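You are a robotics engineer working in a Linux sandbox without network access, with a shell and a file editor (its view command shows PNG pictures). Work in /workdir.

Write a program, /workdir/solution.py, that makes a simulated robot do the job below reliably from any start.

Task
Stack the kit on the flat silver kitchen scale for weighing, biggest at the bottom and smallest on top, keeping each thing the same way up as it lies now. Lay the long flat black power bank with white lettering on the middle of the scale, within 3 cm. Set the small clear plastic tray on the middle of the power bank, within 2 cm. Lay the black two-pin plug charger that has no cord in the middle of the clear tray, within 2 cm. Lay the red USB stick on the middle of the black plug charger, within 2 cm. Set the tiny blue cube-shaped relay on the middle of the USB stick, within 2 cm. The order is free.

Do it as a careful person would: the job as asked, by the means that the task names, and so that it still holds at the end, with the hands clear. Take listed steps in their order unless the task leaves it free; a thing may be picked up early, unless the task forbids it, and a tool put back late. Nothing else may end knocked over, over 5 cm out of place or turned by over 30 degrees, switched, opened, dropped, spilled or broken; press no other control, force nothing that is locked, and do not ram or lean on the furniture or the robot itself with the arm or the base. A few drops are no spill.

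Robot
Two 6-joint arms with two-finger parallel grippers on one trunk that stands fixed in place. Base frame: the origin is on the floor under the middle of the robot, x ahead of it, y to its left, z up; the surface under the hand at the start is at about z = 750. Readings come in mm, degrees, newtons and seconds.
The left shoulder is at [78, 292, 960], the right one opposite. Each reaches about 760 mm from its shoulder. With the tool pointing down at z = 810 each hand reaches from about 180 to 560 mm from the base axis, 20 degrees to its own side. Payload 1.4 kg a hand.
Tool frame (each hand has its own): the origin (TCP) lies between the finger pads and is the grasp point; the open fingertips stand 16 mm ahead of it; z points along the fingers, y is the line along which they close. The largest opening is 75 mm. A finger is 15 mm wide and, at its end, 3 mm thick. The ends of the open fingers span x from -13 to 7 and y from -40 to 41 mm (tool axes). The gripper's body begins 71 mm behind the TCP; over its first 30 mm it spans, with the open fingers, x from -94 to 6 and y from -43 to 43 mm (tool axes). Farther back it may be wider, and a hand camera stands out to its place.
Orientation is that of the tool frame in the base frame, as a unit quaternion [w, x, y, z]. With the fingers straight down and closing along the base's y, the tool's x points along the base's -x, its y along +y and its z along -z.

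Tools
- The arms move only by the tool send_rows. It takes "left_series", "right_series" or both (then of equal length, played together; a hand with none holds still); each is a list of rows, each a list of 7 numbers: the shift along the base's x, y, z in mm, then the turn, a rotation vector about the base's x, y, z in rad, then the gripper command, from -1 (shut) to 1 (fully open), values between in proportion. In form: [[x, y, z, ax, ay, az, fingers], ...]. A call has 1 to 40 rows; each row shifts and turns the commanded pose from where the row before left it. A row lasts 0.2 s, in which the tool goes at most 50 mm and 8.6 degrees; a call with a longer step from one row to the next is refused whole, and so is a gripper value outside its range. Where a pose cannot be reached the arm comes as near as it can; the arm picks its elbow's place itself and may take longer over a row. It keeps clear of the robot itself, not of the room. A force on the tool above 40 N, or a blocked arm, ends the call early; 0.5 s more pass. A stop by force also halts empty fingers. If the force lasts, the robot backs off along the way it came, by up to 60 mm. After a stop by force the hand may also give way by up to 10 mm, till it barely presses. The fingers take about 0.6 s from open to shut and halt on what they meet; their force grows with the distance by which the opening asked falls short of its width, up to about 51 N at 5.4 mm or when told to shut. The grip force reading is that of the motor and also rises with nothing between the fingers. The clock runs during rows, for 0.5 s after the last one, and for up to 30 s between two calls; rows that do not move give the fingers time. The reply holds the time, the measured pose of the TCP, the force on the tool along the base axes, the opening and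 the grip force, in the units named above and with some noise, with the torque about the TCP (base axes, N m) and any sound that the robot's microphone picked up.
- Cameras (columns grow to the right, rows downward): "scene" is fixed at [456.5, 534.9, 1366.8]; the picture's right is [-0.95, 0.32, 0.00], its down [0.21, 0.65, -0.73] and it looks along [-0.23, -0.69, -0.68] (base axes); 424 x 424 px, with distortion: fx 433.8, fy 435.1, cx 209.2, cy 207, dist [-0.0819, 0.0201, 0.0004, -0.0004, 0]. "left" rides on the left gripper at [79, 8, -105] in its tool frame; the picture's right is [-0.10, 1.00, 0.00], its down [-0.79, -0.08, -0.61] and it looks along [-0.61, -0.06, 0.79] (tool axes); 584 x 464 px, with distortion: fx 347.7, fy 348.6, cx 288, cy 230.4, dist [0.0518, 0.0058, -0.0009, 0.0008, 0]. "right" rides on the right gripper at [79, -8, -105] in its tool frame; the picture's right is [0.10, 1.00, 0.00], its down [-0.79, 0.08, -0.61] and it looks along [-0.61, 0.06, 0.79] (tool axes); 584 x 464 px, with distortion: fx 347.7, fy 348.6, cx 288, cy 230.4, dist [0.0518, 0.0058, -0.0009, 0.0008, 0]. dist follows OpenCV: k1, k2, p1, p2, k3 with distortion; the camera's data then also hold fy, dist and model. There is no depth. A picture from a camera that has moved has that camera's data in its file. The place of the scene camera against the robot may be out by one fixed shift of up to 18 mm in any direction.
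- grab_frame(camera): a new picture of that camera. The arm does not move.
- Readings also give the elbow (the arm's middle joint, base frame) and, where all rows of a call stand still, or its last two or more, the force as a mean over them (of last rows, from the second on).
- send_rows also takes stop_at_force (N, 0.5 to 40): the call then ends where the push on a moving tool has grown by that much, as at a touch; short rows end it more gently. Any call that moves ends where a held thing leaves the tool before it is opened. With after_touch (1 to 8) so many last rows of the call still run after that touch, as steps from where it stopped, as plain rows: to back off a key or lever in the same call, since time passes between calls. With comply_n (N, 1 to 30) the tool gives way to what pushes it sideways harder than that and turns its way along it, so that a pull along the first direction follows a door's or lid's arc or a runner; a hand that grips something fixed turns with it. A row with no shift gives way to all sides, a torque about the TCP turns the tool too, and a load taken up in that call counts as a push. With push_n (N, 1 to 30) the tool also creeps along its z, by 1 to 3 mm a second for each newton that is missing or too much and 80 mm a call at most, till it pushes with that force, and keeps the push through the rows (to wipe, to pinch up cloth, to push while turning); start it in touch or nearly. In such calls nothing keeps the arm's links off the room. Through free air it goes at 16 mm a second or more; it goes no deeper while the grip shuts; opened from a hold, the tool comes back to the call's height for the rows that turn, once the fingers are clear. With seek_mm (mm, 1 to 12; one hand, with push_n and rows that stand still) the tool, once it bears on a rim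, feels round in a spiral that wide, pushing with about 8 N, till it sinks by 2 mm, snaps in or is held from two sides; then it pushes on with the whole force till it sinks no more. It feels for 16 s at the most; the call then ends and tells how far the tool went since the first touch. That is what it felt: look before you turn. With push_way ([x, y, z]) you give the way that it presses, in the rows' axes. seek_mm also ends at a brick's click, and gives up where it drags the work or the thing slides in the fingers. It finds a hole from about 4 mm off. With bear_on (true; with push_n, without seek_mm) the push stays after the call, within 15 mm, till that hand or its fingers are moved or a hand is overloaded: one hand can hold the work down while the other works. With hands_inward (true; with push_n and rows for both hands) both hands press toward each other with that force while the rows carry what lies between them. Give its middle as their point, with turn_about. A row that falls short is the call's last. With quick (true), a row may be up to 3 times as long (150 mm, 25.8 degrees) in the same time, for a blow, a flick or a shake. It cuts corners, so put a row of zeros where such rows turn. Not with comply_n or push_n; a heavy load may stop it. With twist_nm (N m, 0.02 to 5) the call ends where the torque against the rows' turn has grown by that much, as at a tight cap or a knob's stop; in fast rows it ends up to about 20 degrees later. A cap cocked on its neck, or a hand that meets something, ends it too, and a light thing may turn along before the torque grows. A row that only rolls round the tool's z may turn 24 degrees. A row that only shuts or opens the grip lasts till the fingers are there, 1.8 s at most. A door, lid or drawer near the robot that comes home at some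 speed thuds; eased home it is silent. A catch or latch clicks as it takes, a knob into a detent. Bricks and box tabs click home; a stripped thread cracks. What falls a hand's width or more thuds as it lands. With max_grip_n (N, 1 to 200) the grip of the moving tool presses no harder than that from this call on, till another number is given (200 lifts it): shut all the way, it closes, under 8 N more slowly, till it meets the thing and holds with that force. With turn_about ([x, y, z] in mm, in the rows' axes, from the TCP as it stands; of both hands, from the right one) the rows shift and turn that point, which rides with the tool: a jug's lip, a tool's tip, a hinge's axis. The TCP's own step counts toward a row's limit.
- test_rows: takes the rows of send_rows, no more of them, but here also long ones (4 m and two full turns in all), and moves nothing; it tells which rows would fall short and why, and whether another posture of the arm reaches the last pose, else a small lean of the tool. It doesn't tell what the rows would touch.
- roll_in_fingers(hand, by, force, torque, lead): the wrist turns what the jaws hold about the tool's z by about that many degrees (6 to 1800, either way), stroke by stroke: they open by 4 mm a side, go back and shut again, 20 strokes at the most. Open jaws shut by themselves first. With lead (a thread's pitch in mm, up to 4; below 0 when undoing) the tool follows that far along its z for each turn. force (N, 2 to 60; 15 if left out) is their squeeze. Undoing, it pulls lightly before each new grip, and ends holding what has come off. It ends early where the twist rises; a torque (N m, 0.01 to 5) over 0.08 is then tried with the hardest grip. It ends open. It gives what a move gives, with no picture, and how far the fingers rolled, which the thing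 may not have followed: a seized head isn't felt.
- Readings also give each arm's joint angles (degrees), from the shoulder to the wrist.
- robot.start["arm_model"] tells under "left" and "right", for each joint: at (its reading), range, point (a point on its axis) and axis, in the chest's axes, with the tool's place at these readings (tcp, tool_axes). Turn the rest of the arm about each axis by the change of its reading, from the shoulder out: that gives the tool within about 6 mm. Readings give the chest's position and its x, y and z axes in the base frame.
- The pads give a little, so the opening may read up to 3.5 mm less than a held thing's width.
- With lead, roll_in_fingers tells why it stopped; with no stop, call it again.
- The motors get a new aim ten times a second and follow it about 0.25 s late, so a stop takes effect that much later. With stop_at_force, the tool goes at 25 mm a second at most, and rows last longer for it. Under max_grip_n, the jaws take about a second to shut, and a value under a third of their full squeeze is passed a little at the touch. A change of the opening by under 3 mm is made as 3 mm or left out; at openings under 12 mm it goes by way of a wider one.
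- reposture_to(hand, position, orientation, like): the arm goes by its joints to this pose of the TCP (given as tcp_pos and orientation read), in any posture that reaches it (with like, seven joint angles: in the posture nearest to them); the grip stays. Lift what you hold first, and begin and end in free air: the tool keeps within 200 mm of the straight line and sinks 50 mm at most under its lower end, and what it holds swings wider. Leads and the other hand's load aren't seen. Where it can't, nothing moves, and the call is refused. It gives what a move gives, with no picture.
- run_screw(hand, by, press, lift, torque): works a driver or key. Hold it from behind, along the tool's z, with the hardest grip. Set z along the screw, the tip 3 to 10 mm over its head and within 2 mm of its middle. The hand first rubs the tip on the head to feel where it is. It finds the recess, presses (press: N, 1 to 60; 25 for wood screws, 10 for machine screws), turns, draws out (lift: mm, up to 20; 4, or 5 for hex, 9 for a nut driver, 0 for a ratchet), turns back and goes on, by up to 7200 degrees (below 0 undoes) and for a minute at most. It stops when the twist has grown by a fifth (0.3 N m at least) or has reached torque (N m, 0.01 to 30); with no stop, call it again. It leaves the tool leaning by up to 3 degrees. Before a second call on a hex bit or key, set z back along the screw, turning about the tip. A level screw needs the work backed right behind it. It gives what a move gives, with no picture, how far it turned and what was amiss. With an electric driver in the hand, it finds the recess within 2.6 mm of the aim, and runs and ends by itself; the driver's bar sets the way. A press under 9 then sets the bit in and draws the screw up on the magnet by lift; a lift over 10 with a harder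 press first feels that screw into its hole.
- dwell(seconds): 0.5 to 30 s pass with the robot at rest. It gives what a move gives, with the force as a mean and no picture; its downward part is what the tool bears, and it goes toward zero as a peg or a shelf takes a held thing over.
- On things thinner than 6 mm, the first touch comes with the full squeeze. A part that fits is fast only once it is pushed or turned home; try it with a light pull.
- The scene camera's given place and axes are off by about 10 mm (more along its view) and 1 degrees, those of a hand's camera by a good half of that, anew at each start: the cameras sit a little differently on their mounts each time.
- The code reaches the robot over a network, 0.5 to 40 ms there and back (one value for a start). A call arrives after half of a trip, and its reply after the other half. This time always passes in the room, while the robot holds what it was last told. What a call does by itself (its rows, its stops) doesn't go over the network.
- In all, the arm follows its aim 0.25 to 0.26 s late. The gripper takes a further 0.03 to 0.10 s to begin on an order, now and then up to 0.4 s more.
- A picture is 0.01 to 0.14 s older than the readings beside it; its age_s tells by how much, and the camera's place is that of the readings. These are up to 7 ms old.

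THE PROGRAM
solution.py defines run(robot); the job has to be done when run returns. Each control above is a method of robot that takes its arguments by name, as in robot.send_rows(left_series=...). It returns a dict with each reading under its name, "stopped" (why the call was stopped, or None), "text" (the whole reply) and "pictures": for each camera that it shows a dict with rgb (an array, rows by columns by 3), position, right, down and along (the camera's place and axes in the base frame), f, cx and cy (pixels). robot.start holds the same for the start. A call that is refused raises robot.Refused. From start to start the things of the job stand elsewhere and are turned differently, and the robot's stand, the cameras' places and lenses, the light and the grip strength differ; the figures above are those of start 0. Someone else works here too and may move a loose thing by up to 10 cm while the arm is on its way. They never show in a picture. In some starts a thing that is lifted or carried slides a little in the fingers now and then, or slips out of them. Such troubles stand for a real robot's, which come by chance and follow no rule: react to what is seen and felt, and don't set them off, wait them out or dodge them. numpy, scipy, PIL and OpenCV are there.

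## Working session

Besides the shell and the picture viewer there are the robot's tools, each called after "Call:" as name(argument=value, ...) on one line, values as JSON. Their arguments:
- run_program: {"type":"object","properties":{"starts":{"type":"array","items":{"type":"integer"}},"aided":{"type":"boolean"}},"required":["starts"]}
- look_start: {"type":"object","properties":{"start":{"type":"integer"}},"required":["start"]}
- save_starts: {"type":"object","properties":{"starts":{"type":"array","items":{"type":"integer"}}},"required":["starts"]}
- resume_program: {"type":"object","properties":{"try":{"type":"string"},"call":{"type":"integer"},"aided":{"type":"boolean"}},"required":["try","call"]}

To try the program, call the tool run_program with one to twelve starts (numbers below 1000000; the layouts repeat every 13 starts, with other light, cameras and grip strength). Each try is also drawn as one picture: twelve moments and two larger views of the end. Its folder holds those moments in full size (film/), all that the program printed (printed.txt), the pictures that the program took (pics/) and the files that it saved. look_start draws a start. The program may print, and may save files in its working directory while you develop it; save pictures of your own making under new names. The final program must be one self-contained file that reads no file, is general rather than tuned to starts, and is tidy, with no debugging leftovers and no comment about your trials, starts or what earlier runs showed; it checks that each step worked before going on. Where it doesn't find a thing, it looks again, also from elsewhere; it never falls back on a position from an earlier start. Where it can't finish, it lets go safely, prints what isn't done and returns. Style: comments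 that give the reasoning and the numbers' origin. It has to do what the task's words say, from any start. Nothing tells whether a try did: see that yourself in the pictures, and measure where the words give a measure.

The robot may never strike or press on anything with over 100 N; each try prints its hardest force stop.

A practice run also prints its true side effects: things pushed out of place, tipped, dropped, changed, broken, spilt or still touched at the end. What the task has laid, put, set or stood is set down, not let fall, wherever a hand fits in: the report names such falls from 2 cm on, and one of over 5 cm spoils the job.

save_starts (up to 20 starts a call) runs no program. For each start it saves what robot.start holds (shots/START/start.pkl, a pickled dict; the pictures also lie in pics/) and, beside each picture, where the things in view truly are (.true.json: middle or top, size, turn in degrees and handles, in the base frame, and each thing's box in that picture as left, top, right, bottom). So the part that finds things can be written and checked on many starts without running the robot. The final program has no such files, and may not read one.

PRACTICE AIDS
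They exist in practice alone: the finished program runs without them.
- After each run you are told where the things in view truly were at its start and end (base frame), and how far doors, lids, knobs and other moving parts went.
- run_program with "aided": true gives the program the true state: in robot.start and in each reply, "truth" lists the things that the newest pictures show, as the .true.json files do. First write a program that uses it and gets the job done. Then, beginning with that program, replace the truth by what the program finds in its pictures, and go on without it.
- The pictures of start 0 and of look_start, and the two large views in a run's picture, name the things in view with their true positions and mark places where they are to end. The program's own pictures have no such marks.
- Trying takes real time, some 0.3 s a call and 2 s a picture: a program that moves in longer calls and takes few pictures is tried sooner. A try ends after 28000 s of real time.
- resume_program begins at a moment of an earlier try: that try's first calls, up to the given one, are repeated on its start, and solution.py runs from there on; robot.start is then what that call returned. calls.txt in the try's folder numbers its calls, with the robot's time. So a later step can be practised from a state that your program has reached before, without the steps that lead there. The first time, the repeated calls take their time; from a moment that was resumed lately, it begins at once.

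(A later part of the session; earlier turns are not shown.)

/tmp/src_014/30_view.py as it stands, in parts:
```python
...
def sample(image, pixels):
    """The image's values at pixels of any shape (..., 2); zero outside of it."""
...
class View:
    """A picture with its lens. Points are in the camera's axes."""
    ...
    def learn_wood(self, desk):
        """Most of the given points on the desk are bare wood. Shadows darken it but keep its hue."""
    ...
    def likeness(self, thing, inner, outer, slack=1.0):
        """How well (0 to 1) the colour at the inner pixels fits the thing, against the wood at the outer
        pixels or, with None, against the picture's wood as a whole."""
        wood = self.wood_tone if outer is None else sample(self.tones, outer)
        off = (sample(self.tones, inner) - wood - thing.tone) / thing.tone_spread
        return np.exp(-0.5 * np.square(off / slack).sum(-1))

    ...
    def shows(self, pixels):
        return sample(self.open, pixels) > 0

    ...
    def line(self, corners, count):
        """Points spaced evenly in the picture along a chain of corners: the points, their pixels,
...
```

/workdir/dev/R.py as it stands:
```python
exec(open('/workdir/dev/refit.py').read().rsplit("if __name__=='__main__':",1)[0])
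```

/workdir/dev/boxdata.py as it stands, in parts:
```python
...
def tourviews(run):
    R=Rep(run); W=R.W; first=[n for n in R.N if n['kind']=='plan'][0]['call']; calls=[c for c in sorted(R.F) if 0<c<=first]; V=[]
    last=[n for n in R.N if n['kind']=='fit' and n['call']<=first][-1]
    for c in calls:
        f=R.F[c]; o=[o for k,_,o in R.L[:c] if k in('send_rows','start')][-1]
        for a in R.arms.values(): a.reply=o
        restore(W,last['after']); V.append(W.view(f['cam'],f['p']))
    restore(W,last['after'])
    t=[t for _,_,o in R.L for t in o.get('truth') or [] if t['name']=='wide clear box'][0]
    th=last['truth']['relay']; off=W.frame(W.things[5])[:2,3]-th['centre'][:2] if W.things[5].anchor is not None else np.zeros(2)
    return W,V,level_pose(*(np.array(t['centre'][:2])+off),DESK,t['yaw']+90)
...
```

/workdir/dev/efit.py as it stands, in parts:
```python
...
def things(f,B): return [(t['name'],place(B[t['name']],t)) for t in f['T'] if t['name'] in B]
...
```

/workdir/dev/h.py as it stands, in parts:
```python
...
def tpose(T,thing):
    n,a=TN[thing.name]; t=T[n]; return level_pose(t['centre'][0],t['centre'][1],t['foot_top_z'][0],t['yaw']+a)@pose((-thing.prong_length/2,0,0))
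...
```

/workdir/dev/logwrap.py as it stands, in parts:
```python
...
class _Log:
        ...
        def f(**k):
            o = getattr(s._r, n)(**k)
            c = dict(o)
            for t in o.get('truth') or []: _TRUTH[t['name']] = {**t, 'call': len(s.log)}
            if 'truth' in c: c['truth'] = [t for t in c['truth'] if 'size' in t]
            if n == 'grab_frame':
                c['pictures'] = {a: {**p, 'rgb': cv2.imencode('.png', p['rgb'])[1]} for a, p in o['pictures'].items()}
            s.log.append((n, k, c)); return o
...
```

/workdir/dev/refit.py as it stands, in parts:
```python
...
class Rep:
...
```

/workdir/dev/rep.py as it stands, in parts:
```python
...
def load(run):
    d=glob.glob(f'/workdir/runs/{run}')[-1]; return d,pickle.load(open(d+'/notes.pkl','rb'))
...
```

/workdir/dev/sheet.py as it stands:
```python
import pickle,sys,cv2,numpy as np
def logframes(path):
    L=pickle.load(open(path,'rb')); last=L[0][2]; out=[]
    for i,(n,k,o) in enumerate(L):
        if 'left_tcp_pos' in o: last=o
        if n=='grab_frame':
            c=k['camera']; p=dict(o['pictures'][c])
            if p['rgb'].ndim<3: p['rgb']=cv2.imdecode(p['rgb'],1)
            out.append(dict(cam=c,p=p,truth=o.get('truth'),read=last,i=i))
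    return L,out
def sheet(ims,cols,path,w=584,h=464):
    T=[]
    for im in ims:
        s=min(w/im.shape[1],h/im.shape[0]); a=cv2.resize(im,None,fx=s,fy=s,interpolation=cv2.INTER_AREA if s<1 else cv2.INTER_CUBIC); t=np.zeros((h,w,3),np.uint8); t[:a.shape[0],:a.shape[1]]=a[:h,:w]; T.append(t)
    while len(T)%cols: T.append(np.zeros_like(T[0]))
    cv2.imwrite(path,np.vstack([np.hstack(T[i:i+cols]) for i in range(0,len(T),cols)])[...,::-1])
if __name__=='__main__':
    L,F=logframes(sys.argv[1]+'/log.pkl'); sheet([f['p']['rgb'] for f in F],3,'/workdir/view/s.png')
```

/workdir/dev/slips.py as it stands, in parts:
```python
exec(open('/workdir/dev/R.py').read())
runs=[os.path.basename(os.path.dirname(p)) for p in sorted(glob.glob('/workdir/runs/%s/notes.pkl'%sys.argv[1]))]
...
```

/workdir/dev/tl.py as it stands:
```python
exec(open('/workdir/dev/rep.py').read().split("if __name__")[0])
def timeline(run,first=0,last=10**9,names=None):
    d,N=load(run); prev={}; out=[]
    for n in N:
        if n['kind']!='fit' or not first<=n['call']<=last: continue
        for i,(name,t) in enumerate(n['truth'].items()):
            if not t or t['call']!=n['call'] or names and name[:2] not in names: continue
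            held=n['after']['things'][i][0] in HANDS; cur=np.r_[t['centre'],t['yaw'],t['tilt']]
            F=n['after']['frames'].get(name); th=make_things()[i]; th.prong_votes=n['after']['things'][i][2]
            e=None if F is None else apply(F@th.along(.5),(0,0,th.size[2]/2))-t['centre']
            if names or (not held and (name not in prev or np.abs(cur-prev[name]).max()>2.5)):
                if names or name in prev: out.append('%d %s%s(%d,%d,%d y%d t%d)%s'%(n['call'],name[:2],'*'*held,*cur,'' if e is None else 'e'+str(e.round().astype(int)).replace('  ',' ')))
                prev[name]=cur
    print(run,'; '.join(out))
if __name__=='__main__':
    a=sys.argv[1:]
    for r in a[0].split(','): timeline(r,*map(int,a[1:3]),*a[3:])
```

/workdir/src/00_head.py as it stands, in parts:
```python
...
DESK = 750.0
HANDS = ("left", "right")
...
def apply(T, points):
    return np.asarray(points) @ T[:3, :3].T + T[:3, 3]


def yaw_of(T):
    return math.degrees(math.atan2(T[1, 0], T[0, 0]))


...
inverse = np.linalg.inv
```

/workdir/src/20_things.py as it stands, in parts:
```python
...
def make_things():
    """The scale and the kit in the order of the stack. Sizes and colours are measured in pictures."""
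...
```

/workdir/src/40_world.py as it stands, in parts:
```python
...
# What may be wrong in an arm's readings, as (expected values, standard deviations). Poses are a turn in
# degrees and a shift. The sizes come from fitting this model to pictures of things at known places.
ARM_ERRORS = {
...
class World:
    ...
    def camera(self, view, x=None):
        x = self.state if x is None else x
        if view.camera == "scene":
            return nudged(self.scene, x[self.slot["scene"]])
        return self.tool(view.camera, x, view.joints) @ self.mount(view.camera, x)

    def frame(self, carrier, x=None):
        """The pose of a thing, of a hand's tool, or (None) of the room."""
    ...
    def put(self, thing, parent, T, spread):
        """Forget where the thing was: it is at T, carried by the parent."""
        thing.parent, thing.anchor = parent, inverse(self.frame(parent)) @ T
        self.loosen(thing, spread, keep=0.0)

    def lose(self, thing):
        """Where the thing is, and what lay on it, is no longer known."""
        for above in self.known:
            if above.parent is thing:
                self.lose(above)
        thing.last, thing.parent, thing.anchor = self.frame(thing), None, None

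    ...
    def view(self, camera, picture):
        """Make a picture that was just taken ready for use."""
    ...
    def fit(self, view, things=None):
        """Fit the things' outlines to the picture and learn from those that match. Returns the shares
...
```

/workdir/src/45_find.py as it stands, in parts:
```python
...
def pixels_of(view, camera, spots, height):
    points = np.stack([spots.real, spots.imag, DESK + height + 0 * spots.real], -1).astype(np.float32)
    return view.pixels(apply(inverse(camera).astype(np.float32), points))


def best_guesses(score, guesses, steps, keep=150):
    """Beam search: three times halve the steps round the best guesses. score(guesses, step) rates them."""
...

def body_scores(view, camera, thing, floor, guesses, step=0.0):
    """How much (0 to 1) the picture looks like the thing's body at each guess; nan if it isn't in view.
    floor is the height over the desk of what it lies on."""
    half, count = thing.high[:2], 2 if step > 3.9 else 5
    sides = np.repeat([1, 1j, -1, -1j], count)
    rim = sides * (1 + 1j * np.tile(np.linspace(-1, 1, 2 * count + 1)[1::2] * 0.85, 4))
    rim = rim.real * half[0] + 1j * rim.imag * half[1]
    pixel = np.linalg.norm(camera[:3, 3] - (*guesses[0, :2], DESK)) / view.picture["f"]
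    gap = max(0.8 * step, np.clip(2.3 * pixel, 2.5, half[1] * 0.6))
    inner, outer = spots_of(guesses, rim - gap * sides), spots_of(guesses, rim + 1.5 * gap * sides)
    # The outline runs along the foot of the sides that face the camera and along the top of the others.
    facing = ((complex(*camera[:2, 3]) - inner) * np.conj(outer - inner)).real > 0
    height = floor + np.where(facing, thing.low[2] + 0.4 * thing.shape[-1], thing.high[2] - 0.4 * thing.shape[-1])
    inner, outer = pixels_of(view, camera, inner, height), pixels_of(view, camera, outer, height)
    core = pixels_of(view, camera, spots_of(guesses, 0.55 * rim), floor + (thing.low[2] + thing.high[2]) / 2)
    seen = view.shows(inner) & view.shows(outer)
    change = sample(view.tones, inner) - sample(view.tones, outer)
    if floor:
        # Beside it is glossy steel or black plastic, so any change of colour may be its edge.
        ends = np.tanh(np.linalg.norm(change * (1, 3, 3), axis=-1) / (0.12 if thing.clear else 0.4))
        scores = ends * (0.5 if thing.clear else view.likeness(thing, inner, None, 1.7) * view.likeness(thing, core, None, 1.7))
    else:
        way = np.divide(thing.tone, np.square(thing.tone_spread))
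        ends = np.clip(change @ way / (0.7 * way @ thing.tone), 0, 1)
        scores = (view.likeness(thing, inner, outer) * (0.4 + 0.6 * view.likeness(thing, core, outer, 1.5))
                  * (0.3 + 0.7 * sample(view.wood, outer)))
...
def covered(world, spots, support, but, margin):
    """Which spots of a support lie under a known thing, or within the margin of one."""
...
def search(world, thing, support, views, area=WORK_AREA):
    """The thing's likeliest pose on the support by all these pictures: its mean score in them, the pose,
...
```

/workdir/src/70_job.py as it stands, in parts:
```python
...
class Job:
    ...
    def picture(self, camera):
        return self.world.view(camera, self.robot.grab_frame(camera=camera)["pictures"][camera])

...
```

```bash
cd /workdir; export OMP_NUM_THREADS=1; python dev/rep.py 016_start41 | cut -c1-600; python dev/tl.py 016_start41 0 89 "po" | cut -c1-200; python dev/rep.py 016_start54 225 330 | cut -c1-500; python dev/rep.py 016_start51 60 200 | cut -c1-500
```

```text
== 016_start41adopt-ki adopt-po adopt-cl adopt-pl adopt-US [6 pl5/5] [8 pl4/9] [10 po6/9 pl3/5] [12 pl4/9] [15 cl3/5 pl4/9] [17 cl6/9 pl5/9] [19 ] [21 ] adopt-po adopt-pl adopt-re 
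22 PLAN po r t30 l0 ->ki(445,-159) [24 po7/8] w75.0 s6:1.0 [33 po6/9] s1:0.5 [36 po4/9] TROUBLE(36 the power bank is not where it was) w75.0 w75.0 [42 ] adopt-po 
42 PLAN po r t30 l0 ->ki(444,-160) [45 po7/7] w75.0 s2:0.9 [50 po5/9] s0:0.8 [52 po4/9] TROUBLE(52 the power bank is not where it was) w75.0 w75.0 [58 ] adopt-po 
58 PLAN po r t24 l0 ->ki(444,-160) [61 po7/7] w75.0 s8:7.6 [72 po6/9] s0:1.2 [74 po5/9] s6:0.7 w67.7 [83 po9/8] || TROUBLE(83 the right arm has no free way) TROUBLE(83 the right arm has no free way) TROUBLE(83 the right arm has no free way) TROUBLE(83 the right arm has no free way) TROUBLE(83 the right arm has no free way) TROUBLE(83 the right arm has no free way) w75.0 w75.0 END 89 cpu58
016_start41 6 po(529,56,758 y-90 t0)e[127 356  0]; 8 po(529,56,758 y-90 t0)e[122 354  0]; 10 po(529,56,758 y-90 t0)e[122 353  0]; 12 po(529,56,758 y-90 t0)e[119 353  0]; 15 po(529,56,758 y-90 t0)e[119
== 016_start54[225 cl6/7] s0:1.2 MOVED-US [227 cl6/7] s1:0.7 [230 cl5/8] s4:2.0 w28.5 w75.0 [238 cl5/9] [244 ki6/3] [246 ] [248 ] [250 ] [253 ] [255 cl5/6] [257 cl6/9] [259 ] adopt-re 
260 PLAN re l t-6 l30 ->(390,0) w29.6 [263 re9/9] w29.6 s1:0.4 [267 re9/9] s0:1.0 [269 re7/8] s5:0.4 w16.9 [277 re5/7] || TROUBLE(278 the left arm stopped: stopped in row 7 (left hand): the held thing left the tool; the commanded pose is now the measured one) w29.1 w74.5 [283 ] adopt-re 
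283 PLAN re l t0 l0 ->(390,0) [285 re7/9] w29.3 s2:1.1 [290 re8/9] s1:0.6 [293 re8/9] s3:0.5 w15.0 [299 re9/3] || MOVED-re [301 re9/3] s2:1.0 [305 re9/4] s2:0.8 [309 re9/4] s3:0.4 w26.0 w75.0 [316 re7/9] 
316 PLAN re r t0 l0 ->US(445,-159) [319 cl4/2 re7/9] w29.8 s3:0.6 [325 re8/9] s0:0.8 [327 re8/9] 
== 016_start51[60 ] 
60 PLAN cl r t6 l0 ->po(403,-467) [62 cl8/9] w64.0 s5:0.6 [70 cl0/9] adopt-cl TROUBLE(70 the clear tray lies otherwise than was planned for) w64.0 w75.0 
73 PLAN cl r t0 l0 ->po(403,-468) [75 cl9/9] w64.0 s1:1.1 [79 cl8/9] s0:0.5 [81 cl7/9] s2:0.8 w49.7 [86 cl8/6] || [89 cl8/6] s0:0.9 [91 cl8/6] s0:0.9 [93 cl7/6] s4:1.8 w60.5 w74.6 [101 cl7/9] 
101 PLAN pl r t-6 l12 ->(390,0) [103 pl3/9] adopt-pl TROUBLE(103 the plug charger lies otherwise than was planned for) 
103 PLAN pl r t-6 l5 ->cl(405,-476) [105 pl6/9] w56.5 s0:1.0 [108 pl5/9] s4:1.0 [114 pl5/9] s3:0.8 w0.0 TROUBLE(118 the fingers have not got the plug charger) w57.0 w74.8 [123 ] adopt-pl 
123 PLAN pl r t0 l5 ->cl(405,-476) [125 pl3/9] TROUBLE(125 the plug charger is not where it was) [127 ] adopt-pl 
127 PLAN pl r t18 l0 ->cl(404,-476) [129 pl4/9] adopt-pl TROUBLE(129 the plug charger lies otherwise than was planned for) 
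129 PLAN pl r t-6 l5 ->cl(404,-476) [131 pl3/9] TROUBLE(131 the plug charger is not where it was) [133 ] [137 ] [139 ] [141 ] [143 re6/9] [146 ] [148 ] [150 ] [152 cl4/8] [155 ] adopt-pl 
155 PLAN pl r t0 l0 ->cl(402,-464) [157 pl9/9] w57.0 s1:0.6 [161 pl9/9] s1:0.7 [164 pl9/9] s1:0.8 w42.2 [168 pl9/6] || [170 cl5/7 pl9/6] s0:1.0 [172 cl6/7 pl9/6] s0:0.8 [174 cl5/6 pl9/7] s4:1.3 w53.2 w75.0 [182 cl4/9 pl9/9] 
182 PLAN US r t0 l0 ->pl(403,-474) [184 US9/9] w32.1 s2:1.0 [189 US8/9] s2:1.3 [193 US8/9] s3:0.4 w17.4 [199 US8/4] || 
```

```bash
cd /workdir; export OMP_NUM_THREADS=1; python dev/rep.py p 016_start41 "[6,10,19,24,36,42]" "cols=3,w=500"; cp view/s.png view/a.png; python dev/rep.py p 016_start51 "[103,105,114,123,129,157]" "cols=3,w=500"; python dev/tl.py 016_start51 0 160 "pl" | tr ';' '\n' | awk 'NR%2==1' | tr '\n' ';' | cut -c1-900; python dev/rep.py 016_start51 0 23 | cut -c1-400
```

```text
016_start51 7 pl(299,-115,762 y-90 t0)e[342 -66  0]; 11 pl(299,-115,762 y-90 t0)e[342 -65  0]; 16 pl(299,-115,762 y-90 t0)e[345 -66  0]; 20 pl(299,-115,762 y-90 t0)e[345 -66  0]; 25 pl(299,-115,762 y-90 t0)e[346 -64  0]; 34 pl(299,-115,762 y-90 t0)e[345 -64  0]; 45 pl(299,-115,762 y-90 t0)e[345 -64  0]; 52 pl(299,-115,762 y-90 t0)e[346 -64  0]; 62 pl(299,-115,762 y-90 t0)e[346 -64  0]; 75 pl(299,-115,762 y-90 t0)e[346 -64  0]; 81 pl(299,-115,762 y-90 t0)e[346 -64  0]; 89 pl(299,-115,762 y-90 t0)e[346 -64  0]; 93 pl(299,-115,762 y-90 t0)e[346 -64  0]; 103 pl(299,-115,762 y-90 t0)e[346 -64  0]; 108 pl(299,-115,762 y-90 t0)e[308 -53  0]; 123 pl(299,-115,762 y-90 t0); 127 pl(299,-115,762 y-90 t0); 131 pl(299,-115,762 y-90 t0)e[309 -28  0]; 137 pl(299,-115,762 y-90 t0); 141 pl(299,-115,762 y-90 t0); 146 pl(299,-115,762 y-90 t0); 150 pl(299,-115,762 y-90 t0); 155 pl(299,-115,762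 y-90 t0);
== 016_start51adopt-ki adopt-po adopt-cl adopt-pl adopt-US adopt-re [7 ] [9 pl5/7] [11 ] [13 re6/9] [16 ] [18 ] [20 pl3/9] [22 ] adopt-re 
23 PLAN po r t0 l0 ->ki(402,-465) 
```

View /workdir/view/a.png

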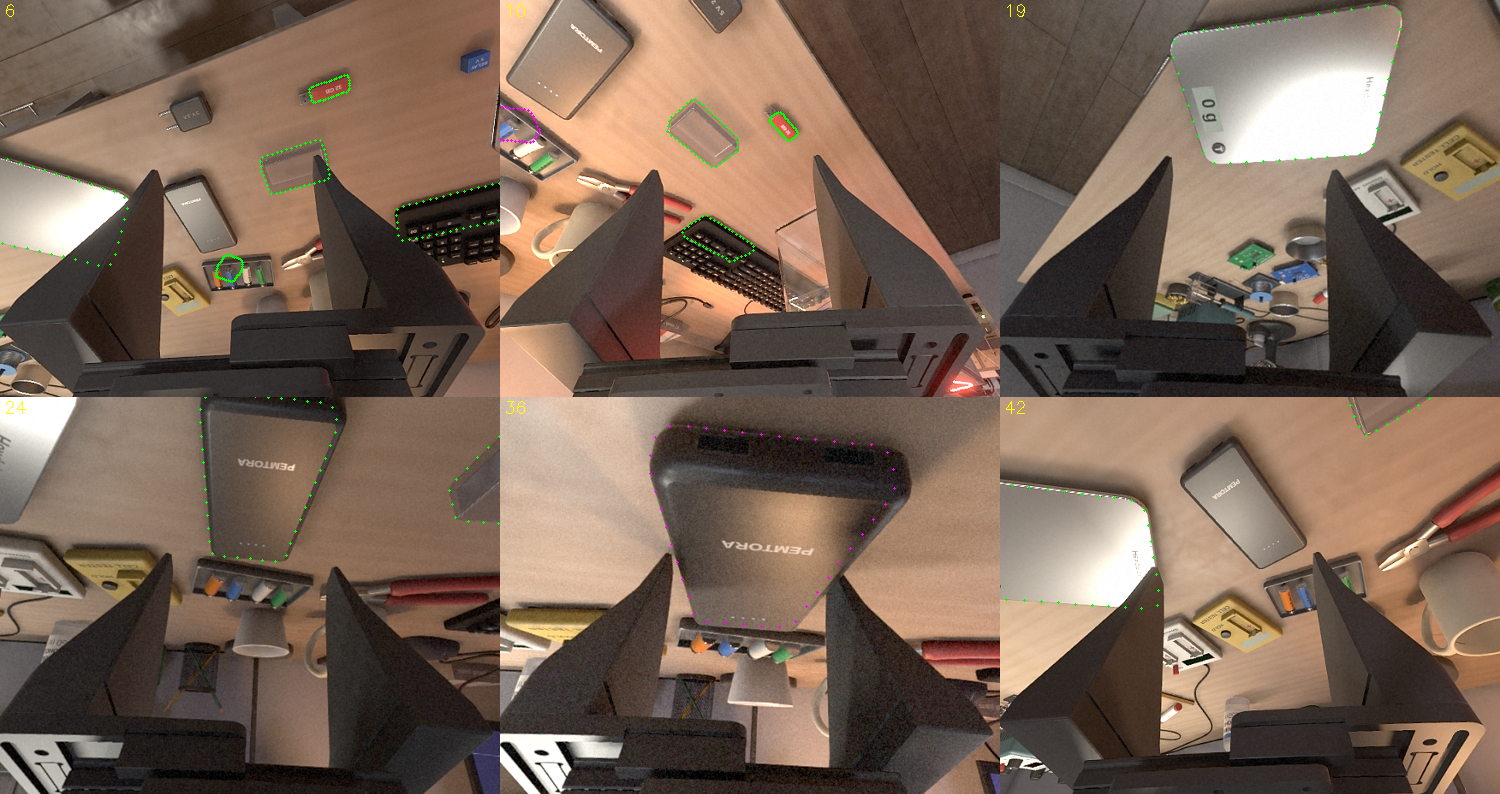

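View /workdir/view/s.png

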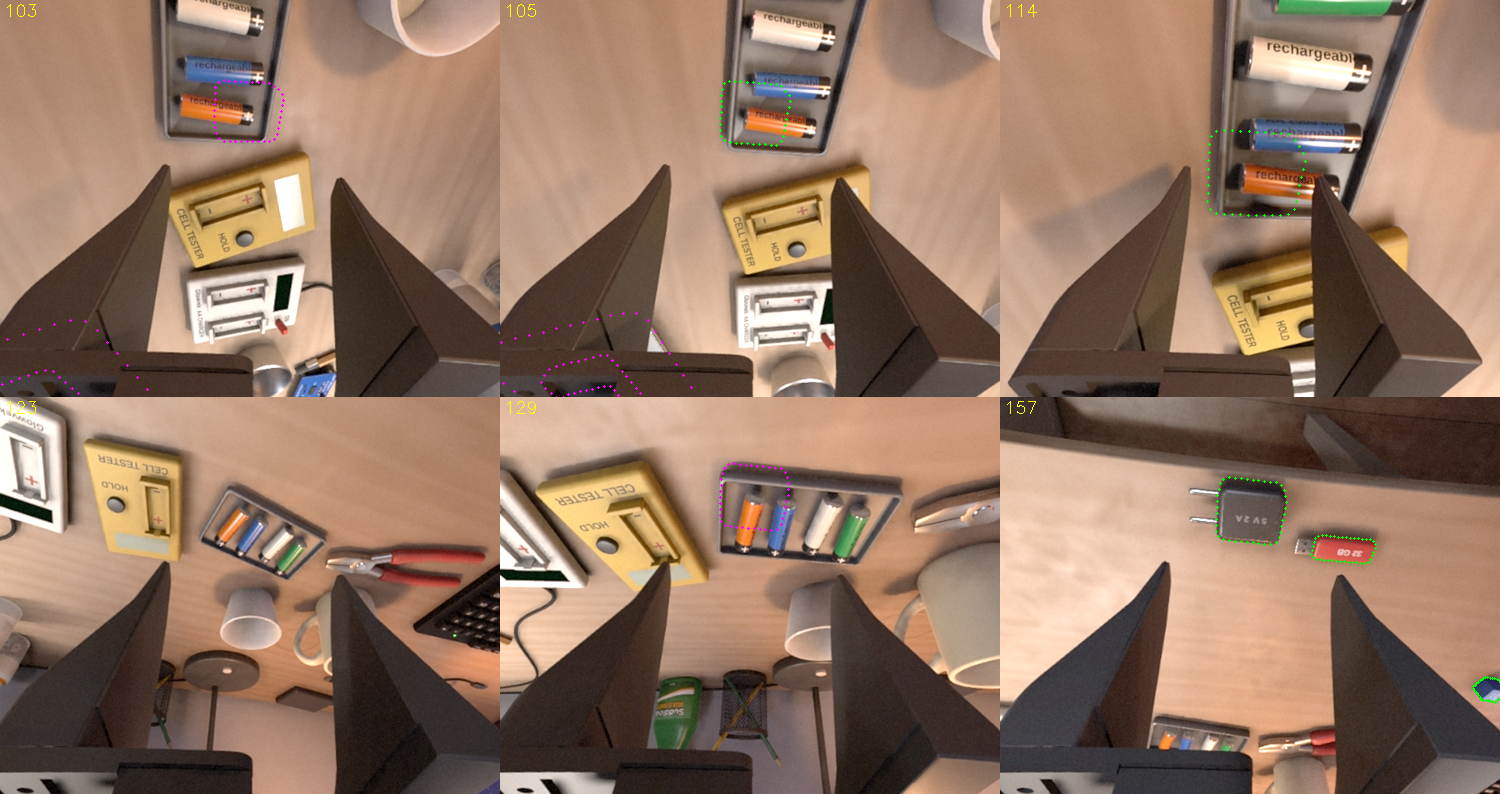

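```bash
cd /workdir; export OMP_NUM_THREADS=1; cat > dev/surv.py <<'E'
"""Survey pictures of logged tries with cameras calibrated from the true places of the things."""
exec(open('/workdir/dev/R.py').read())
def survey_frames(run):
    R=Rep(run); first=[n for n in R.N if n['kind']=='plan'][0]['call']; calls=[c for c in sorted(R.F) if 0<c<=first]
    T={}
    for _,_,o in R.L[:first+1]:
        for t in o.get('truth') or []: T[t['name']]=t
    return R,calls,T
def play(R,c):
    o=[o for k,_,o in R.L[:c] if k in('send_rows','start')][-1]
    for a in R.arms.values(): a.reply=o
    return R.W.view(R.F[c]['cam'],R.F[c]['p'])
def true_survey(run):
    R,calls,T=survey_frames(run); W=R.W
    for h in HANDS: W.view(h,R.L[0][2]['pictures'][h])
    for t in W.things: W.put(t,None,tpose(T,t),(.05,.05,.5,.5,.5,.05))
    V=[]
    for c in calls: V.append(play(R,c)); W.fit(V[-1])
    return R,W,V,T
ALL=[os.path.basename(os.path.dirname(p)) for p in sorted(glob.glob('/workdir/runs/01[4-9]*/notes.pkl')+glob.glob('/workdir/runs/0[2-9]*/notes.pkl'))]
if __name__=='__main__':
  for run in sys.argv[1].split(','):
    R,W,V,T=true_survey(run); P={t:W.frame(t) for t in W.things}; print(run)
    for t in W.things: W.lose(t)
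    for t in W.things[1:]:
        g=np.array([[*P[t][:2,3],yaw_of(P[t])]]); line=' %s true '%t.name[:2]+' '.join('%3.0f'%(100*body_scores(v,W.camera(v),t,0.,g)[0]) for v in V)
        for vs in (V[:1],V):
            s,F,_=search(W,t,None,vs); e=math.dist(F[:2,3],P[t][:2,3]); line+=' | %.2f e%d'%(s,e)
            if e>15: g=np.array([[*F[:2,3],yaw_of(F)]]); line+=' ['+' '.join('%.0f'%(100*body_scores(v,W.camera(v),t,0.,g)[0]) for v in V)+']'
        print(line.replace('nan','  -'))
E
python dev/surv.py 016_start41,016_start51; python dev/rep.py p 016_start41 "[5]" "cols=1,w=600,over=False" 2>&1 | tail -1; head -8 runs/016_start41/calls.txt runs/016_start51/calls.txt | cut -c1-80
```

```text
016_start41
 po true  12  21  14  32  15   -  28   -   - | 0.29 e379 [29 6   - 4   -   -   -   -   -] | 0.23 e2
 cl true  50  28  21  56   -   -  49   -   - | 0.52 e2 | 0.45 e2
 pl true  15  38  37   -  19  41  59   -   - | 0.27 e363 [27 9   - 6 12   -   -   -   -] | 0.40 e0
 US true  27  59   -  58  53   -  61   -   - | 0.30 e1 | 0.46 e1
 re true  15  55   -   -  64   -   -   -   - | 0.22 e1 | 0.47 e1
016_start51
 po true  75   -  25   -   -  24   -  27  30 | 0.76 e0 | 0.35 e0
 cl true  62  26  52   -   -  51  60   -   - | 0.68 e2 | 0.52 e0
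 pl true  18   -   -   -   -   -  25   -  21 | 0.26 e346 [26   - 4   -   -   -   - 4   -] | 0.22 e1
 US true  51  36  35   -   -  45  51   -   - | 0.55 e0 | 0.44 e1
 re true  72  62  69  67   4  59  44   -   - | 0.80 e1 | 0.55 e0
KeyError: 5
==> runs/016_start41/calls.txt <==
1 2.7 s send_rows
2 4.5 s send_rows
3 6.8 s send_rows
4 6.8 s grab_frame
5 13.2 s send_rows
6 13.2 s grab_frame
7 18.0 s send_rows
8 18.0 s grab_frame

==> runs/016_start51/calls.txt <==
1 2.3 s send_rows
2 5.8 s send_rows
3 7.5 s send_rows
4 9.9 s send_rows
5 9.9 s grab_frame
6 17.1 s send_rows
7 17.1 s grab_frame
8 21.0 s send_rows
```

```bash
cd /workdir; export OMP_NUM_THREADS=1; cat > dev/survcache.py <<'E'
exec(open('/workdir/dev/surv.py').read().rsplit("if __name__=='__main__':",1)[0])
p='/workdir/dev/survcache.pkl'; out=pickle.load(open(p,'rb')) if os.path.exists(p) else {}
for run in ALL:
    if run in out: continue
    try:
        R,calls,T=survey_frames(run); W=R.W
        for h in HANDS: W.view(h,R.L[0][2]['pictures'][h])
        for t in W.things: W.put(t,None,tpose(T,t),(.05,.05,.5,.5,.5,.05))
        vs=[]
        for c in calls:
            v=play(R,c); W.fit(v); vs.append(dict(name=v.camera,pic={**v.picture,'rgb':cv2.imencode('.png',v.picture['rgb'])[1]},cam=W.camera(v),open=cv2.imencode('.png',v.open)[1],P=[W.frame(t) for t in W.things]))
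        out[run]=vs
    except Exception as e: print(run,repr(e))
pickle.dump(out,open(p,'wb')); print(len(out))
E
python dev/survcache.py; cat > dev/sc.py <<'E'
exec(open('/workdir/dev/h.py').read())
SC=pickle.load(open('/workdir/dev/survcache.pkl','rb')); TH=make_things()
def views_of(run):
    V=[]
    for d in SC[run]:
        v=View(d['name'],{**d['pic'],'rgb':cv2.imdecode(d['pic']['rgb'],1)},None); v.open=cv2.imdecode(d['open'],0); v.cam=d['cam']; v.P=d['P']
        v.learn_wood(apply(inverse(v.cam),np.mgrid[390:570:6,-560:400:6,DESK:DESK+1].reshape(3,-1).T)); V.append(v)
    return V
class FW:
    known=[]
    def camera(s,v): return v.cam
E
python - <<'E'
exec(open('/workdir/dev/sc.py').read())
import inspect
src=open('/workdir/src/45_find.py').read(); src=src[src.index('def body_scores'):src.index('    if floor:')]+'    return change[0],(sample(view.tones,core)-sample(view.tones,outer))[0],sample(view.wood,outer)[0],seen[0],facing[0],(sample(view.tones,inner)-view.wood_tone)[0]\n'; exec(src.replace('def body_scores','def parts'))
D={i:[] for i in range(1,6)}
for run in SC:
    for v in views_of(run):
        for i in D:
            P=v.P[i]; c,k,w,s,f,a=parts(v,v.cam,TH[i],0.,np.array([[*P[:2,3],yaw_of(P)]]))
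            if s.mean()>.55: D[i].append(np.c_[c,k,w,f,a,np.full(len(w),v.camera=='scene')][s])
for i in D:
    X=np.concatenate(D[i]); print(TH[i].name,TH[i].tone,TH[i].tone_spread)
    for nm,m in(('scene',X[:,-1]==1),('hand',X[:,-1]==0)):
        q=np.percentile(X[m],[5,25,50,75,95],axis=0); print('  ',nm,'rim',*[q[:,j] for j in range(3)],'core',*[q[[0,2,4],j] for j in (3,4,5)],'w',q[:3,6])
E
```

```text
23
power bank (-0.65, -0.12, 0.14) (0.5, 0.13, 0.11)
   scene rim [-1.01 -0.75 -0.66 -0.54 -0.25] [-0.15 -0.11 -0.07 -0.04  0.05] [-0.01  0.07  0.1   0.14  0.18] core [-0.87 -0.41 -0.  ] [-0.27 -0.18 -0.12] [0.13 0.19 0.29] w [0.77 0.97 0.99]
   hand rim [-1.04 -0.85 -0.61 -0.47 -0.26] [-0.14 -0.09 -0.05  0.01  0.12] [-0.06  0.02  0.07  0.1   0.17] core [-0.81 -0.12  0.91] [-0.27 -0.15 -0.03] [0.04 0.14 0.25] w [0.58 0.88 0.96]
clear tray (-0.18, -0.07, 0.12) (0.18, 0.06, 0.06)
   scene rim [-0.36 -0.29 -0.23 -0.17 -0.07] [-0.11 -0.08 -0.06 -0.05 -0.03] [0.08 0.09 0.11 0.13 0.15] core [-0.26 -0.13  0.03] [-0.15 -0.08 -0.03] [0.07 0.12 0.19] w [0.86 0.94 0.98]
   hand rim [-0.38 -0.3  -0.22 -0.16 -0.08] [-0.1  -0.07 -0.05 -0.03 -0.01] [0.03 0.06 0.09 0.11 0.14] core [-0.29 -0.16  0.04] [-0.12 -0.07 -0.02] [0.05 0.11 0.16] w [0.84 0.97 0.99]
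plug charger (-0.7, -0.1, 0.12) (0.5, 0.13, 0.11)
   scene rim [-1.01 -0.82 -0.65 -0.32  0.35] [-0.17 -0.11 -0.04  0.04  0.11] [-0.09 -0.01  0.06  0.12  0.17] core [-0.81 -0.35  0.41] [-0.22 -0.15 -0.03] [0.04 0.15 0.23] w [0.14 0.79 0.97]
   hand rim [-1.1  -0.78 -0.59 -0.4  -0.1 ] [-0.17 -0.09 -0.04  0.02  0.11] [-0.05  0.03  0.07  0.12  0.2 ] core [-0.91 -0.45  0.15] [-0.21 -0.14 -0.01] [0.02 0.15 0.25] w [0.38 0.77 0.93]
USB stick (-0.25, 0.6, 0.11) (0.5, 0.28, 0.12)
   scene rim [-0.74 -0.46 -0.38 -0.22  0.02] [0.28 0.44 0.58 0.66 0.77] [-0.05  0.02  0.07  0.11  0.15] core [-0.76 -0.28  0.12] [0.25 0.59 0.83] [-0.04  0.1   0.17] w [0.05 0.78 0.93]
   hand rim [-0.64 -0.46 -0.33 -0.18  0.03] [0.34 0.52 0.63 0.73 0.87] [-0.06  0.04  0.09  0.13  0.16] core [-0.55 -0.23  0.2 ] [0.21 0.71 1.  ] [-0.08  0.11  0.2 ] w [0.06 0.8  0.95]
relay (-0.3, -0.48, 0.66) (0.55, 0.25, 0.28)
   scene rim [-0.73 -0.51 -0.22 -0.08  0.12] [-0.62 -0.53 -0.44 -0.33 -0.17] [0.38 0.56 0.65 0.71 0.79] core [-0.62 -0.19  0.16] [-0.69 -0.58 -0.39] [0.56 0.71 0.82] w [0.68 0.85 0.94]
   hand rim [-0.92 -0.64 -0.27 -0.1   0.08] [-0.67 -0.5  -0.41 -0.32 -0.16] [0.45 0.62 0.71 0.77 0.85] core [-0.79 -0.17  0.2 ] [-0.76 -0.6  -0.32] [0.57 0.76 0.91] w [0.71 0.92 0.98]
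```

```bash
cd /workdir; export OMP_NUM_THREADS=1; cat > dev/sct.py <<'E'
exec(open('/workdir/dev/sc.py').read())
import copy
class FW2:
    def __init__(s,P): s.known=[copy.copy(t) for t in TH]; s.P=dict(zip(s.known,P))
    def camera(s,v): return v.cam
    def bounds(s,t): return s.P[t],(t.size[0]+2*t.prong_length+10,t.size[1]+10,0)
if __name__=='__main__':
    which=eval(sys.argv[1]); res={i:dict(t=[],f=[],t1=[],f1=[],ts=[],fs=[]) for i in which}
    for run in list(SC)[::int(sys.argv[2]) if len(sys.argv)>2 else 1]:
        V=views_of(run); W=FW2(V[-1].P)
        for i in which:
            t=TH[i]; r=res[i]; sc=np.array([body_scores(v,v.cam,t,0.,np.array([[*v.P[i][:2,3],yaw_of(v.P[i])]]))[0] for v in V])
            r['t'].append(np.nanmean(sc)); r['t1']+=list(sc[1:][np.isfinite(sc[1:])]); r['ts']+=list(sc[:1][np.isfinite(sc[:1])])
            s,F,_=search(W,t,None,V); r['f'].append(s); r['fs'].append(search(W,t,None,V[:1])[0]); r['f1']+=[search(W,t,None,[V[k]])[0] for k in(1,5)]
    for i,r in res.items(): print(TH[i].name[:2],'multi true',np.percentile(r['t'],[0,10,50]),'false',np.percentile(r['f'],[50,90,100]),'| hand true',np.percentile(r['t1'],[2,10,50]),'false',np.percentile(r['f1'],[50,90,100]),'| scene true',np.percentile(r['ts'],[0,10,50]),'false',np.percentile(r['fs'],[50,90,100]))
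E
(timeout 550 python dev/sct.py "[1,2]" > /tmp/o1 &  timeout 550 python dev/sct.py "[3,4,5]" > /tmp/o2; wait); cat /tmp/o1 /tmp/o2
```

```text
po multi true [0.21 0.27 0.31] false [0.18 0.22 0.3 ] | hand true [0.14 0.16 0.26] false [0.21 0.27 0.34] | scene true [0.12 0.41 0.57] false [0.26 0.29 0.3 ]
cl multi true [0.35 0.39 0.43] false [0.11 0.14 0.17] | hand true [0.21 0.25 0.38] false [0.12 0.16 0.19] | scene true [0.5  0.52 0.64] false [0.16 0.21 0.23]
pl multi true [0.2  0.25 0.32] false [0.18 0.2  0.21] | hand true [0.15 0.21 0.34] false [0.24 0.29 0.31] | scene true [0.06 0.13 0.3 ] false [0.25 0.27 0.31]
US multi true [0.37 0.44 0.5 ] false [0.22 0.3  0.34] | hand true [0.23 0.33 0.53] false [0.15 0.22 0.25] | scene true [0.27 0.39 0.51] false [0.28 0.33 0.34]
re multi true [0.46 0.47 0.55] false [0.13 0.16 0.17] | hand true [0.13 0.36 0.58] false [0.12 0.24 0.29] | scene true [0.15 0.38 0.64] false [0.21 0.25 0.28]
```

```bash
cd /workdir; export OMP_NUM_THREADS=1; cat > dev/scpool.py <<'E'
"""Raw samples at true poses and at hard false ones, for tuning body_scores."""
exec(open('/workdir/dev/sct.py').read().rsplit("if __name__",1)[0])
src=open('/workdir/src/45_find.py').read(); head=src[src.index('def body_scores'):src.index('    seen = view.shows(inner)')]
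exec(head.replace('def body_scores','def raw')+'    return dict(i=sample(view.tones,inner),o=sample(view.tones,outer),c=sample(view.tones,core),w=sample(view.wood,outer),seen=view.shows(inner)&view.shows(outer),cs=view.shows(core),wt=np.tile(view.wood_tone,(len(guesses),1)))\n')
def cands(W,t,v,n=12):
    step=np.clip(t.size[1]/5,4,12); turns=math.ceil(math.pi*t.size[0]/2.6/step); pl=np.mgrid[250:750:step,-620:560:step].reshape(2,-1).T
    pl=pl[~covered(W,pl@(1,1j),None,t,t.size[1]/4)]; px=pixels_of(v,v.cam,pl@(1,1j),t.size[2]/2); s=v.shows(px)
    if not s.any(): return np.zeros((0,3))
    pl=pl[s][np.argsort(-v.likeness(t,px[s],None,5))[:3000]]; g=np.c_[np.repeat(pl,turns,0),np.tile(np.arange(turns)*180/turns,len(pl))]
    g,_=best_guesses(lambda g,s:np.nan_to_num(body_scores(v,v.cam,t,0.,g,s)),g,np.array([step,step,180/turns])); out=[]
    for x in g:
        if all(math.dist(x[:2],y[:2])>6 or abs(x[2]-y[2])>20 for y in out): out.append(x)
    return np.array(out[:n])
if __name__=='__main__':
    for i in eval(sys.argv[1]):
        t=TH[i]; T=[]; F=[]
        for run in SC:
            V=views_of(run); W=FW2(V[-1].P); G=np.concatenate([cands(W,t,V[k]) for k in (0,1,2,3,5,7)])
            F.append([raw(v,v.cam,t,0.,G) for v in V]); T.append([raw(v,v.cam,t,0.,np.array([[*v.P[i][:2,3],yaw_of(v.P[i])]])) for v in V])
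        pack=lambda X:{k:np.concatenate([np.stack([d[k] for d in x[:9]],1) for x in X]) for k in X[0][0]}
        p='/workdir/dev/pool%d.pkl'%i; Fp=pack(F); Fp['run']=np.concatenate([[r]*len(x[0]['w']) for r,x in enumerate(F)])
        if os.path.exists(p): old=pickle.load(open(p,'rb'))[1]; Fp={k:np.concatenate([old[k],Fp[k]]) for k in Fp}
        pickle.dump((pack(T),Fp),open(p,'wb')); print(i,Fp['w'].shape)
E
rm -f dev/pool*.pkl; (timeout 570 python dev/scpool.py "[1,2,5]" > /tmp/o1 2>&1 &  timeout 570 python dev/scpool.py "[3,4]" > /tmp/o2 2>&1; wait); tail -3 /tmp/o1 /tmp/o2
```

```text
tail: option used in invalid context -- 3
```

```bash
cd /workdir; export OMP_NUM_THREADS=1; cat /tmp/o1 /tmp/o2; cat > dev/sctune.py <<'E'
import pickle,numpy as np,warnings; warnings.simplefilter('ignore'); np.set_printoptions(precision=2,suppress=True,linewidth=200)
POOL={i:pickle.load(open('/workdir/dev/pool%d.pkl'%i,'rb')) for i in range(1,6)}
M={1:[(-.65,-.05,.07),(.4,.12,.1),(-.2,-.15,.14),(.9,.1,.09)],2:[(-.22,-.05,.09),(.16,.05,.06),(-.15,-.07,.11),(.17,.05,.06)],3:[(-.62,-.04,.07),(.42,.12,.11),(-.42,-.14,.15),(.55,.1,.1)],
   4:[(-.33,.62,.09),(.35,.25,.1),(-.23,.68,.1),(.4,.33,.13)],5:[(-.33,-.42,.68),(.5,.23,.22),(-.2,-.57,.74),(.5,.22,.2)]}
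def like(d,m,s,k=1): return np.exp(-.5*np.square((d-m)/np.array(s)/k).sum(-1))
def score(D,i,fl=.05,wk=.2,ks=1.,kc=1.,wf=.3,pw=.5,mode=0):
    m,s,cm,cs=M[i]; seen=D['seen']; w=D['w']*seen
    ref=((D['o']*w[...,None]).sum(-2)+D['wt'])/(w.sum(-1)+1)[...,None]; ref=ref[...,None,:]
    rim=like(D['i']-ref,m,s,ks); core=like(D['c']-ref,cm,cs,kc)
    gm=lambda x,ok,d:np.exp(np.log(np.where(ok,x,d)+fl).mean(-1))-fl
    way=np.divide(m,np.square(s)); ends=np.clip((D['i']-D['o'])@way/(.7*way@m),0,1)
    if mode>=1: ends=np.maximum(ends,1-like(D['o']-ref,cm,cs,2)) if mode==1 else 1-np.maximum(like(D['o']-ref,cm,cs,1.3),like(D['o']-ref,m,s,1.))
    weak=np.where(seen,ends,.5).reshape(*seen.shape[:-1],4,-1).mean(-1).min(-1)
    wood=np.where(seen,D['w'],.6).mean(-1)
    sc=(gm(rim,seen,.3)*gm(core,D['cs'],.3))**pw*(wk+(1-wk)*weak)*(wf+(1-wf)*wood)
    return np.where(seen.mean(-1)>.55,sc,np.nan)
def ev(i,**k):
    T,F=POOL[i]; t=score(T,i,**k); f=score(F,i,**k); runs=range(len(t)); mx=lambda x:np.array([np.nanmax(np.r_[x[F['run']==r].ravel(),0]) for r in runs])
    fm=np.nanmean(f,1); best=np.nansum(f-.12,1); fmr=np.array([fm[F['run']==r][best[F['run']==r].argmax()] for r in runs])
    return '%d multi T%s F%s| hand T%s F%s| scene T%s F%s'%(i,np.nanpercentile(np.nanmean(t,1),[0,10,50]),np.percentile(fmr,[50,100]),np.nanpercentile(t[:,1:],[2,10,50]),np.percentile(mx(f[:,1:]),[50,90,100]),np.nanpercentile(t[:,0],[0,10,50]),np.percentile(mx(f[:,0]),[50,100]))
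if __name__=='__main__':
    import sys
    for k in eval(sys.argv[1]):
        print(k)
        for i in eval(sys.argv[2]): print('  ',ev(i,**k))
E
python dev/sctune.py "[{},dict(ks=1.3,kc=1.3),dict(wf=0,ks=1.3,kc=1.3,wk=.1),dict(mode=2,wf=0,ks=1.3,kc=1.3)]" "[1,2,3,4,5]"
```

```text
1 (1509, 9, 20)
2 (1586, 9, 20)
5 (898, 9, 20)
3 (1299, 9, 20)
4 (562, 9, 20)
{}
   1 multi T[0.21 0.26 0.36] F[0.13 0.18]| hand T[0.1  0.12 0.29] F[0.16 0.21 0.3 ]| scene T[0.04 0.34 0.54] F[0.16 0.25]
   2 multi T[0.45 0.49 0.55] F[0.04 0.12]| hand T[0.24 0.28 0.55] F[0.11 0.13 0.14]| scene T[0.45 0.5  0.75] F[0.07 0.11]
   3 multi T[0.14 0.23 0.35] F[0.15 0.34]| hand T[0.12 0.17 0.38] F[0.25 0.3  0.34]| scene T[0.02 0.04 0.16] F[0.17 0.26]
   4 multi T[0.32 0.37 0.44] F[nan nan]| hand T[0.17 0.25 0.46] F[0.16 0.18 0.21]| scene T[0.15 0.27 0.49] F[0.24 0.31]
   5 multi T[0.41 0.44 0.53] F[0.11 0.17]| hand T[0.07 0.26 0.53] F[0.22 0.32 0.33]| scene T[0.1  0.41 0.69] F[0.2  0.29]
{'ks': 1.3, 'kc': 1.3}
   1 multi T[0.28 0.35 0.45] F[0.17 0.23]| hand T[0.14 0.17 0.39] F[0.22 0.27 0.34]| scene T[0.07 0.52 0.68] F[0.23 0.3 ]
   2 multi T[0.52 0.54 0.62] F[0.09 0.14]| hand T[0.28 0.33 0.62] F[0.15 0.19 0.19]| scene T[0.56 0.62 0.83] F[0.1  0.18]
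   3 multi T[0.18 0.31 0.43] F[0.19 0.33]| hand T[0.18 0.24 0.48] F[0.3  0.37 0.38]| scene T[0.05 0.07 0.18] F[0.21 0.32]
   4 multi T[0.4  0.46 0.55] F[0.2  0.37]| hand T[0.24 0.31 0.59] F[0.22 0.25 0.28]| scene T[0.24 0.34 0.57] F[0.31 0.39]
   5 multi T[0.53 0.56 0.66] F[0.15 0.23]| hand T[0.14 0.35 0.67] F[0.28 0.36 0.37]| scene T[0.2  0.5  0.77] F[0.26 0.38]
{'wf': 0, 'ks': 1.3, 'kc': 1.3, 'wk': 0.1}
   1 multi T[0.26 0.32 0.42] F[0.15 0.21]| hand T[0.1  0.14 0.36] F[0.19 0.23 0.28]| scene T[0.05 0.51 0.68] F[0.2  0.25]
   2 multi T[0.48 0.5  0.59] F[0.06 0.1 ]| hand T[0.24 0.28 0.59] F[0.12 0.16 0.17]| scene T[0.56 0.62 0.81] F[0.08 0.16]
   3 multi T[0.13 0.26 0.38] F[0.15 0.33]| hand T[0.13 0.2  0.45] F[0.25 0.3  0.33]| scene T[0.02 0.03 0.1 ] F[0.17 0.27]
   4 multi T[0.34 0.41 0.5 ] F[0.17 0.32]| hand T[0.19 0.23 0.53] F[0.18 0.22 0.23]| scene T[0.21 0.28 0.53] F[0.23 0.32]
   5 multi T[0.51 0.54 0.65] F[0.09 0.16]| hand T[0.13 0.31 0.66] F[0.21 0.26 0.27]| scene T[0.19 0.43 0.75] F[0.18 0.28]
{'mode': 2, 'wf': 0, 'ks': 1.3, 'kc': 1.3}
   1 multi T[0.13 0.18 0.26] F[0.18 0.25]| hand T[0.1  0.12 0.21] F[0.27 0.31 0.32]| scene T[0.08 0.3  0.44] F[0.24 0.32]
   2 multi T[0.41 0.42 0.46] F[0.14 0.21]| hand T[0.23 0.29 0.45] F[0.19 0.25 0.26]| scene T[0.39 0.45 0.6 ] F[0.15 0.22]
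   3 multi T[0.14 0.17 0.23] F[0.2  0.23]| hand T[0.1  0.13 0.21] F[0.29 0.39 0.43]| scene T[0.08 0.1  0.3 ] F[0.23 0.39]
   4 multi T[0.32 0.39 0.45] F[0.21 0.34]| hand T[0.2  0.28 0.45] F[0.24 0.29 0.31]| scene T[0.28 0.36 0.51] F[0.27 0.38]
   5 multi T[0.53 0.56 0.65] F[0.13 0.21]| hand T[0.16 0.34 0.66] F[0.25 0.28 0.31]| scene T[0.25 0.53 0.75] F[0.21 0.31]
```

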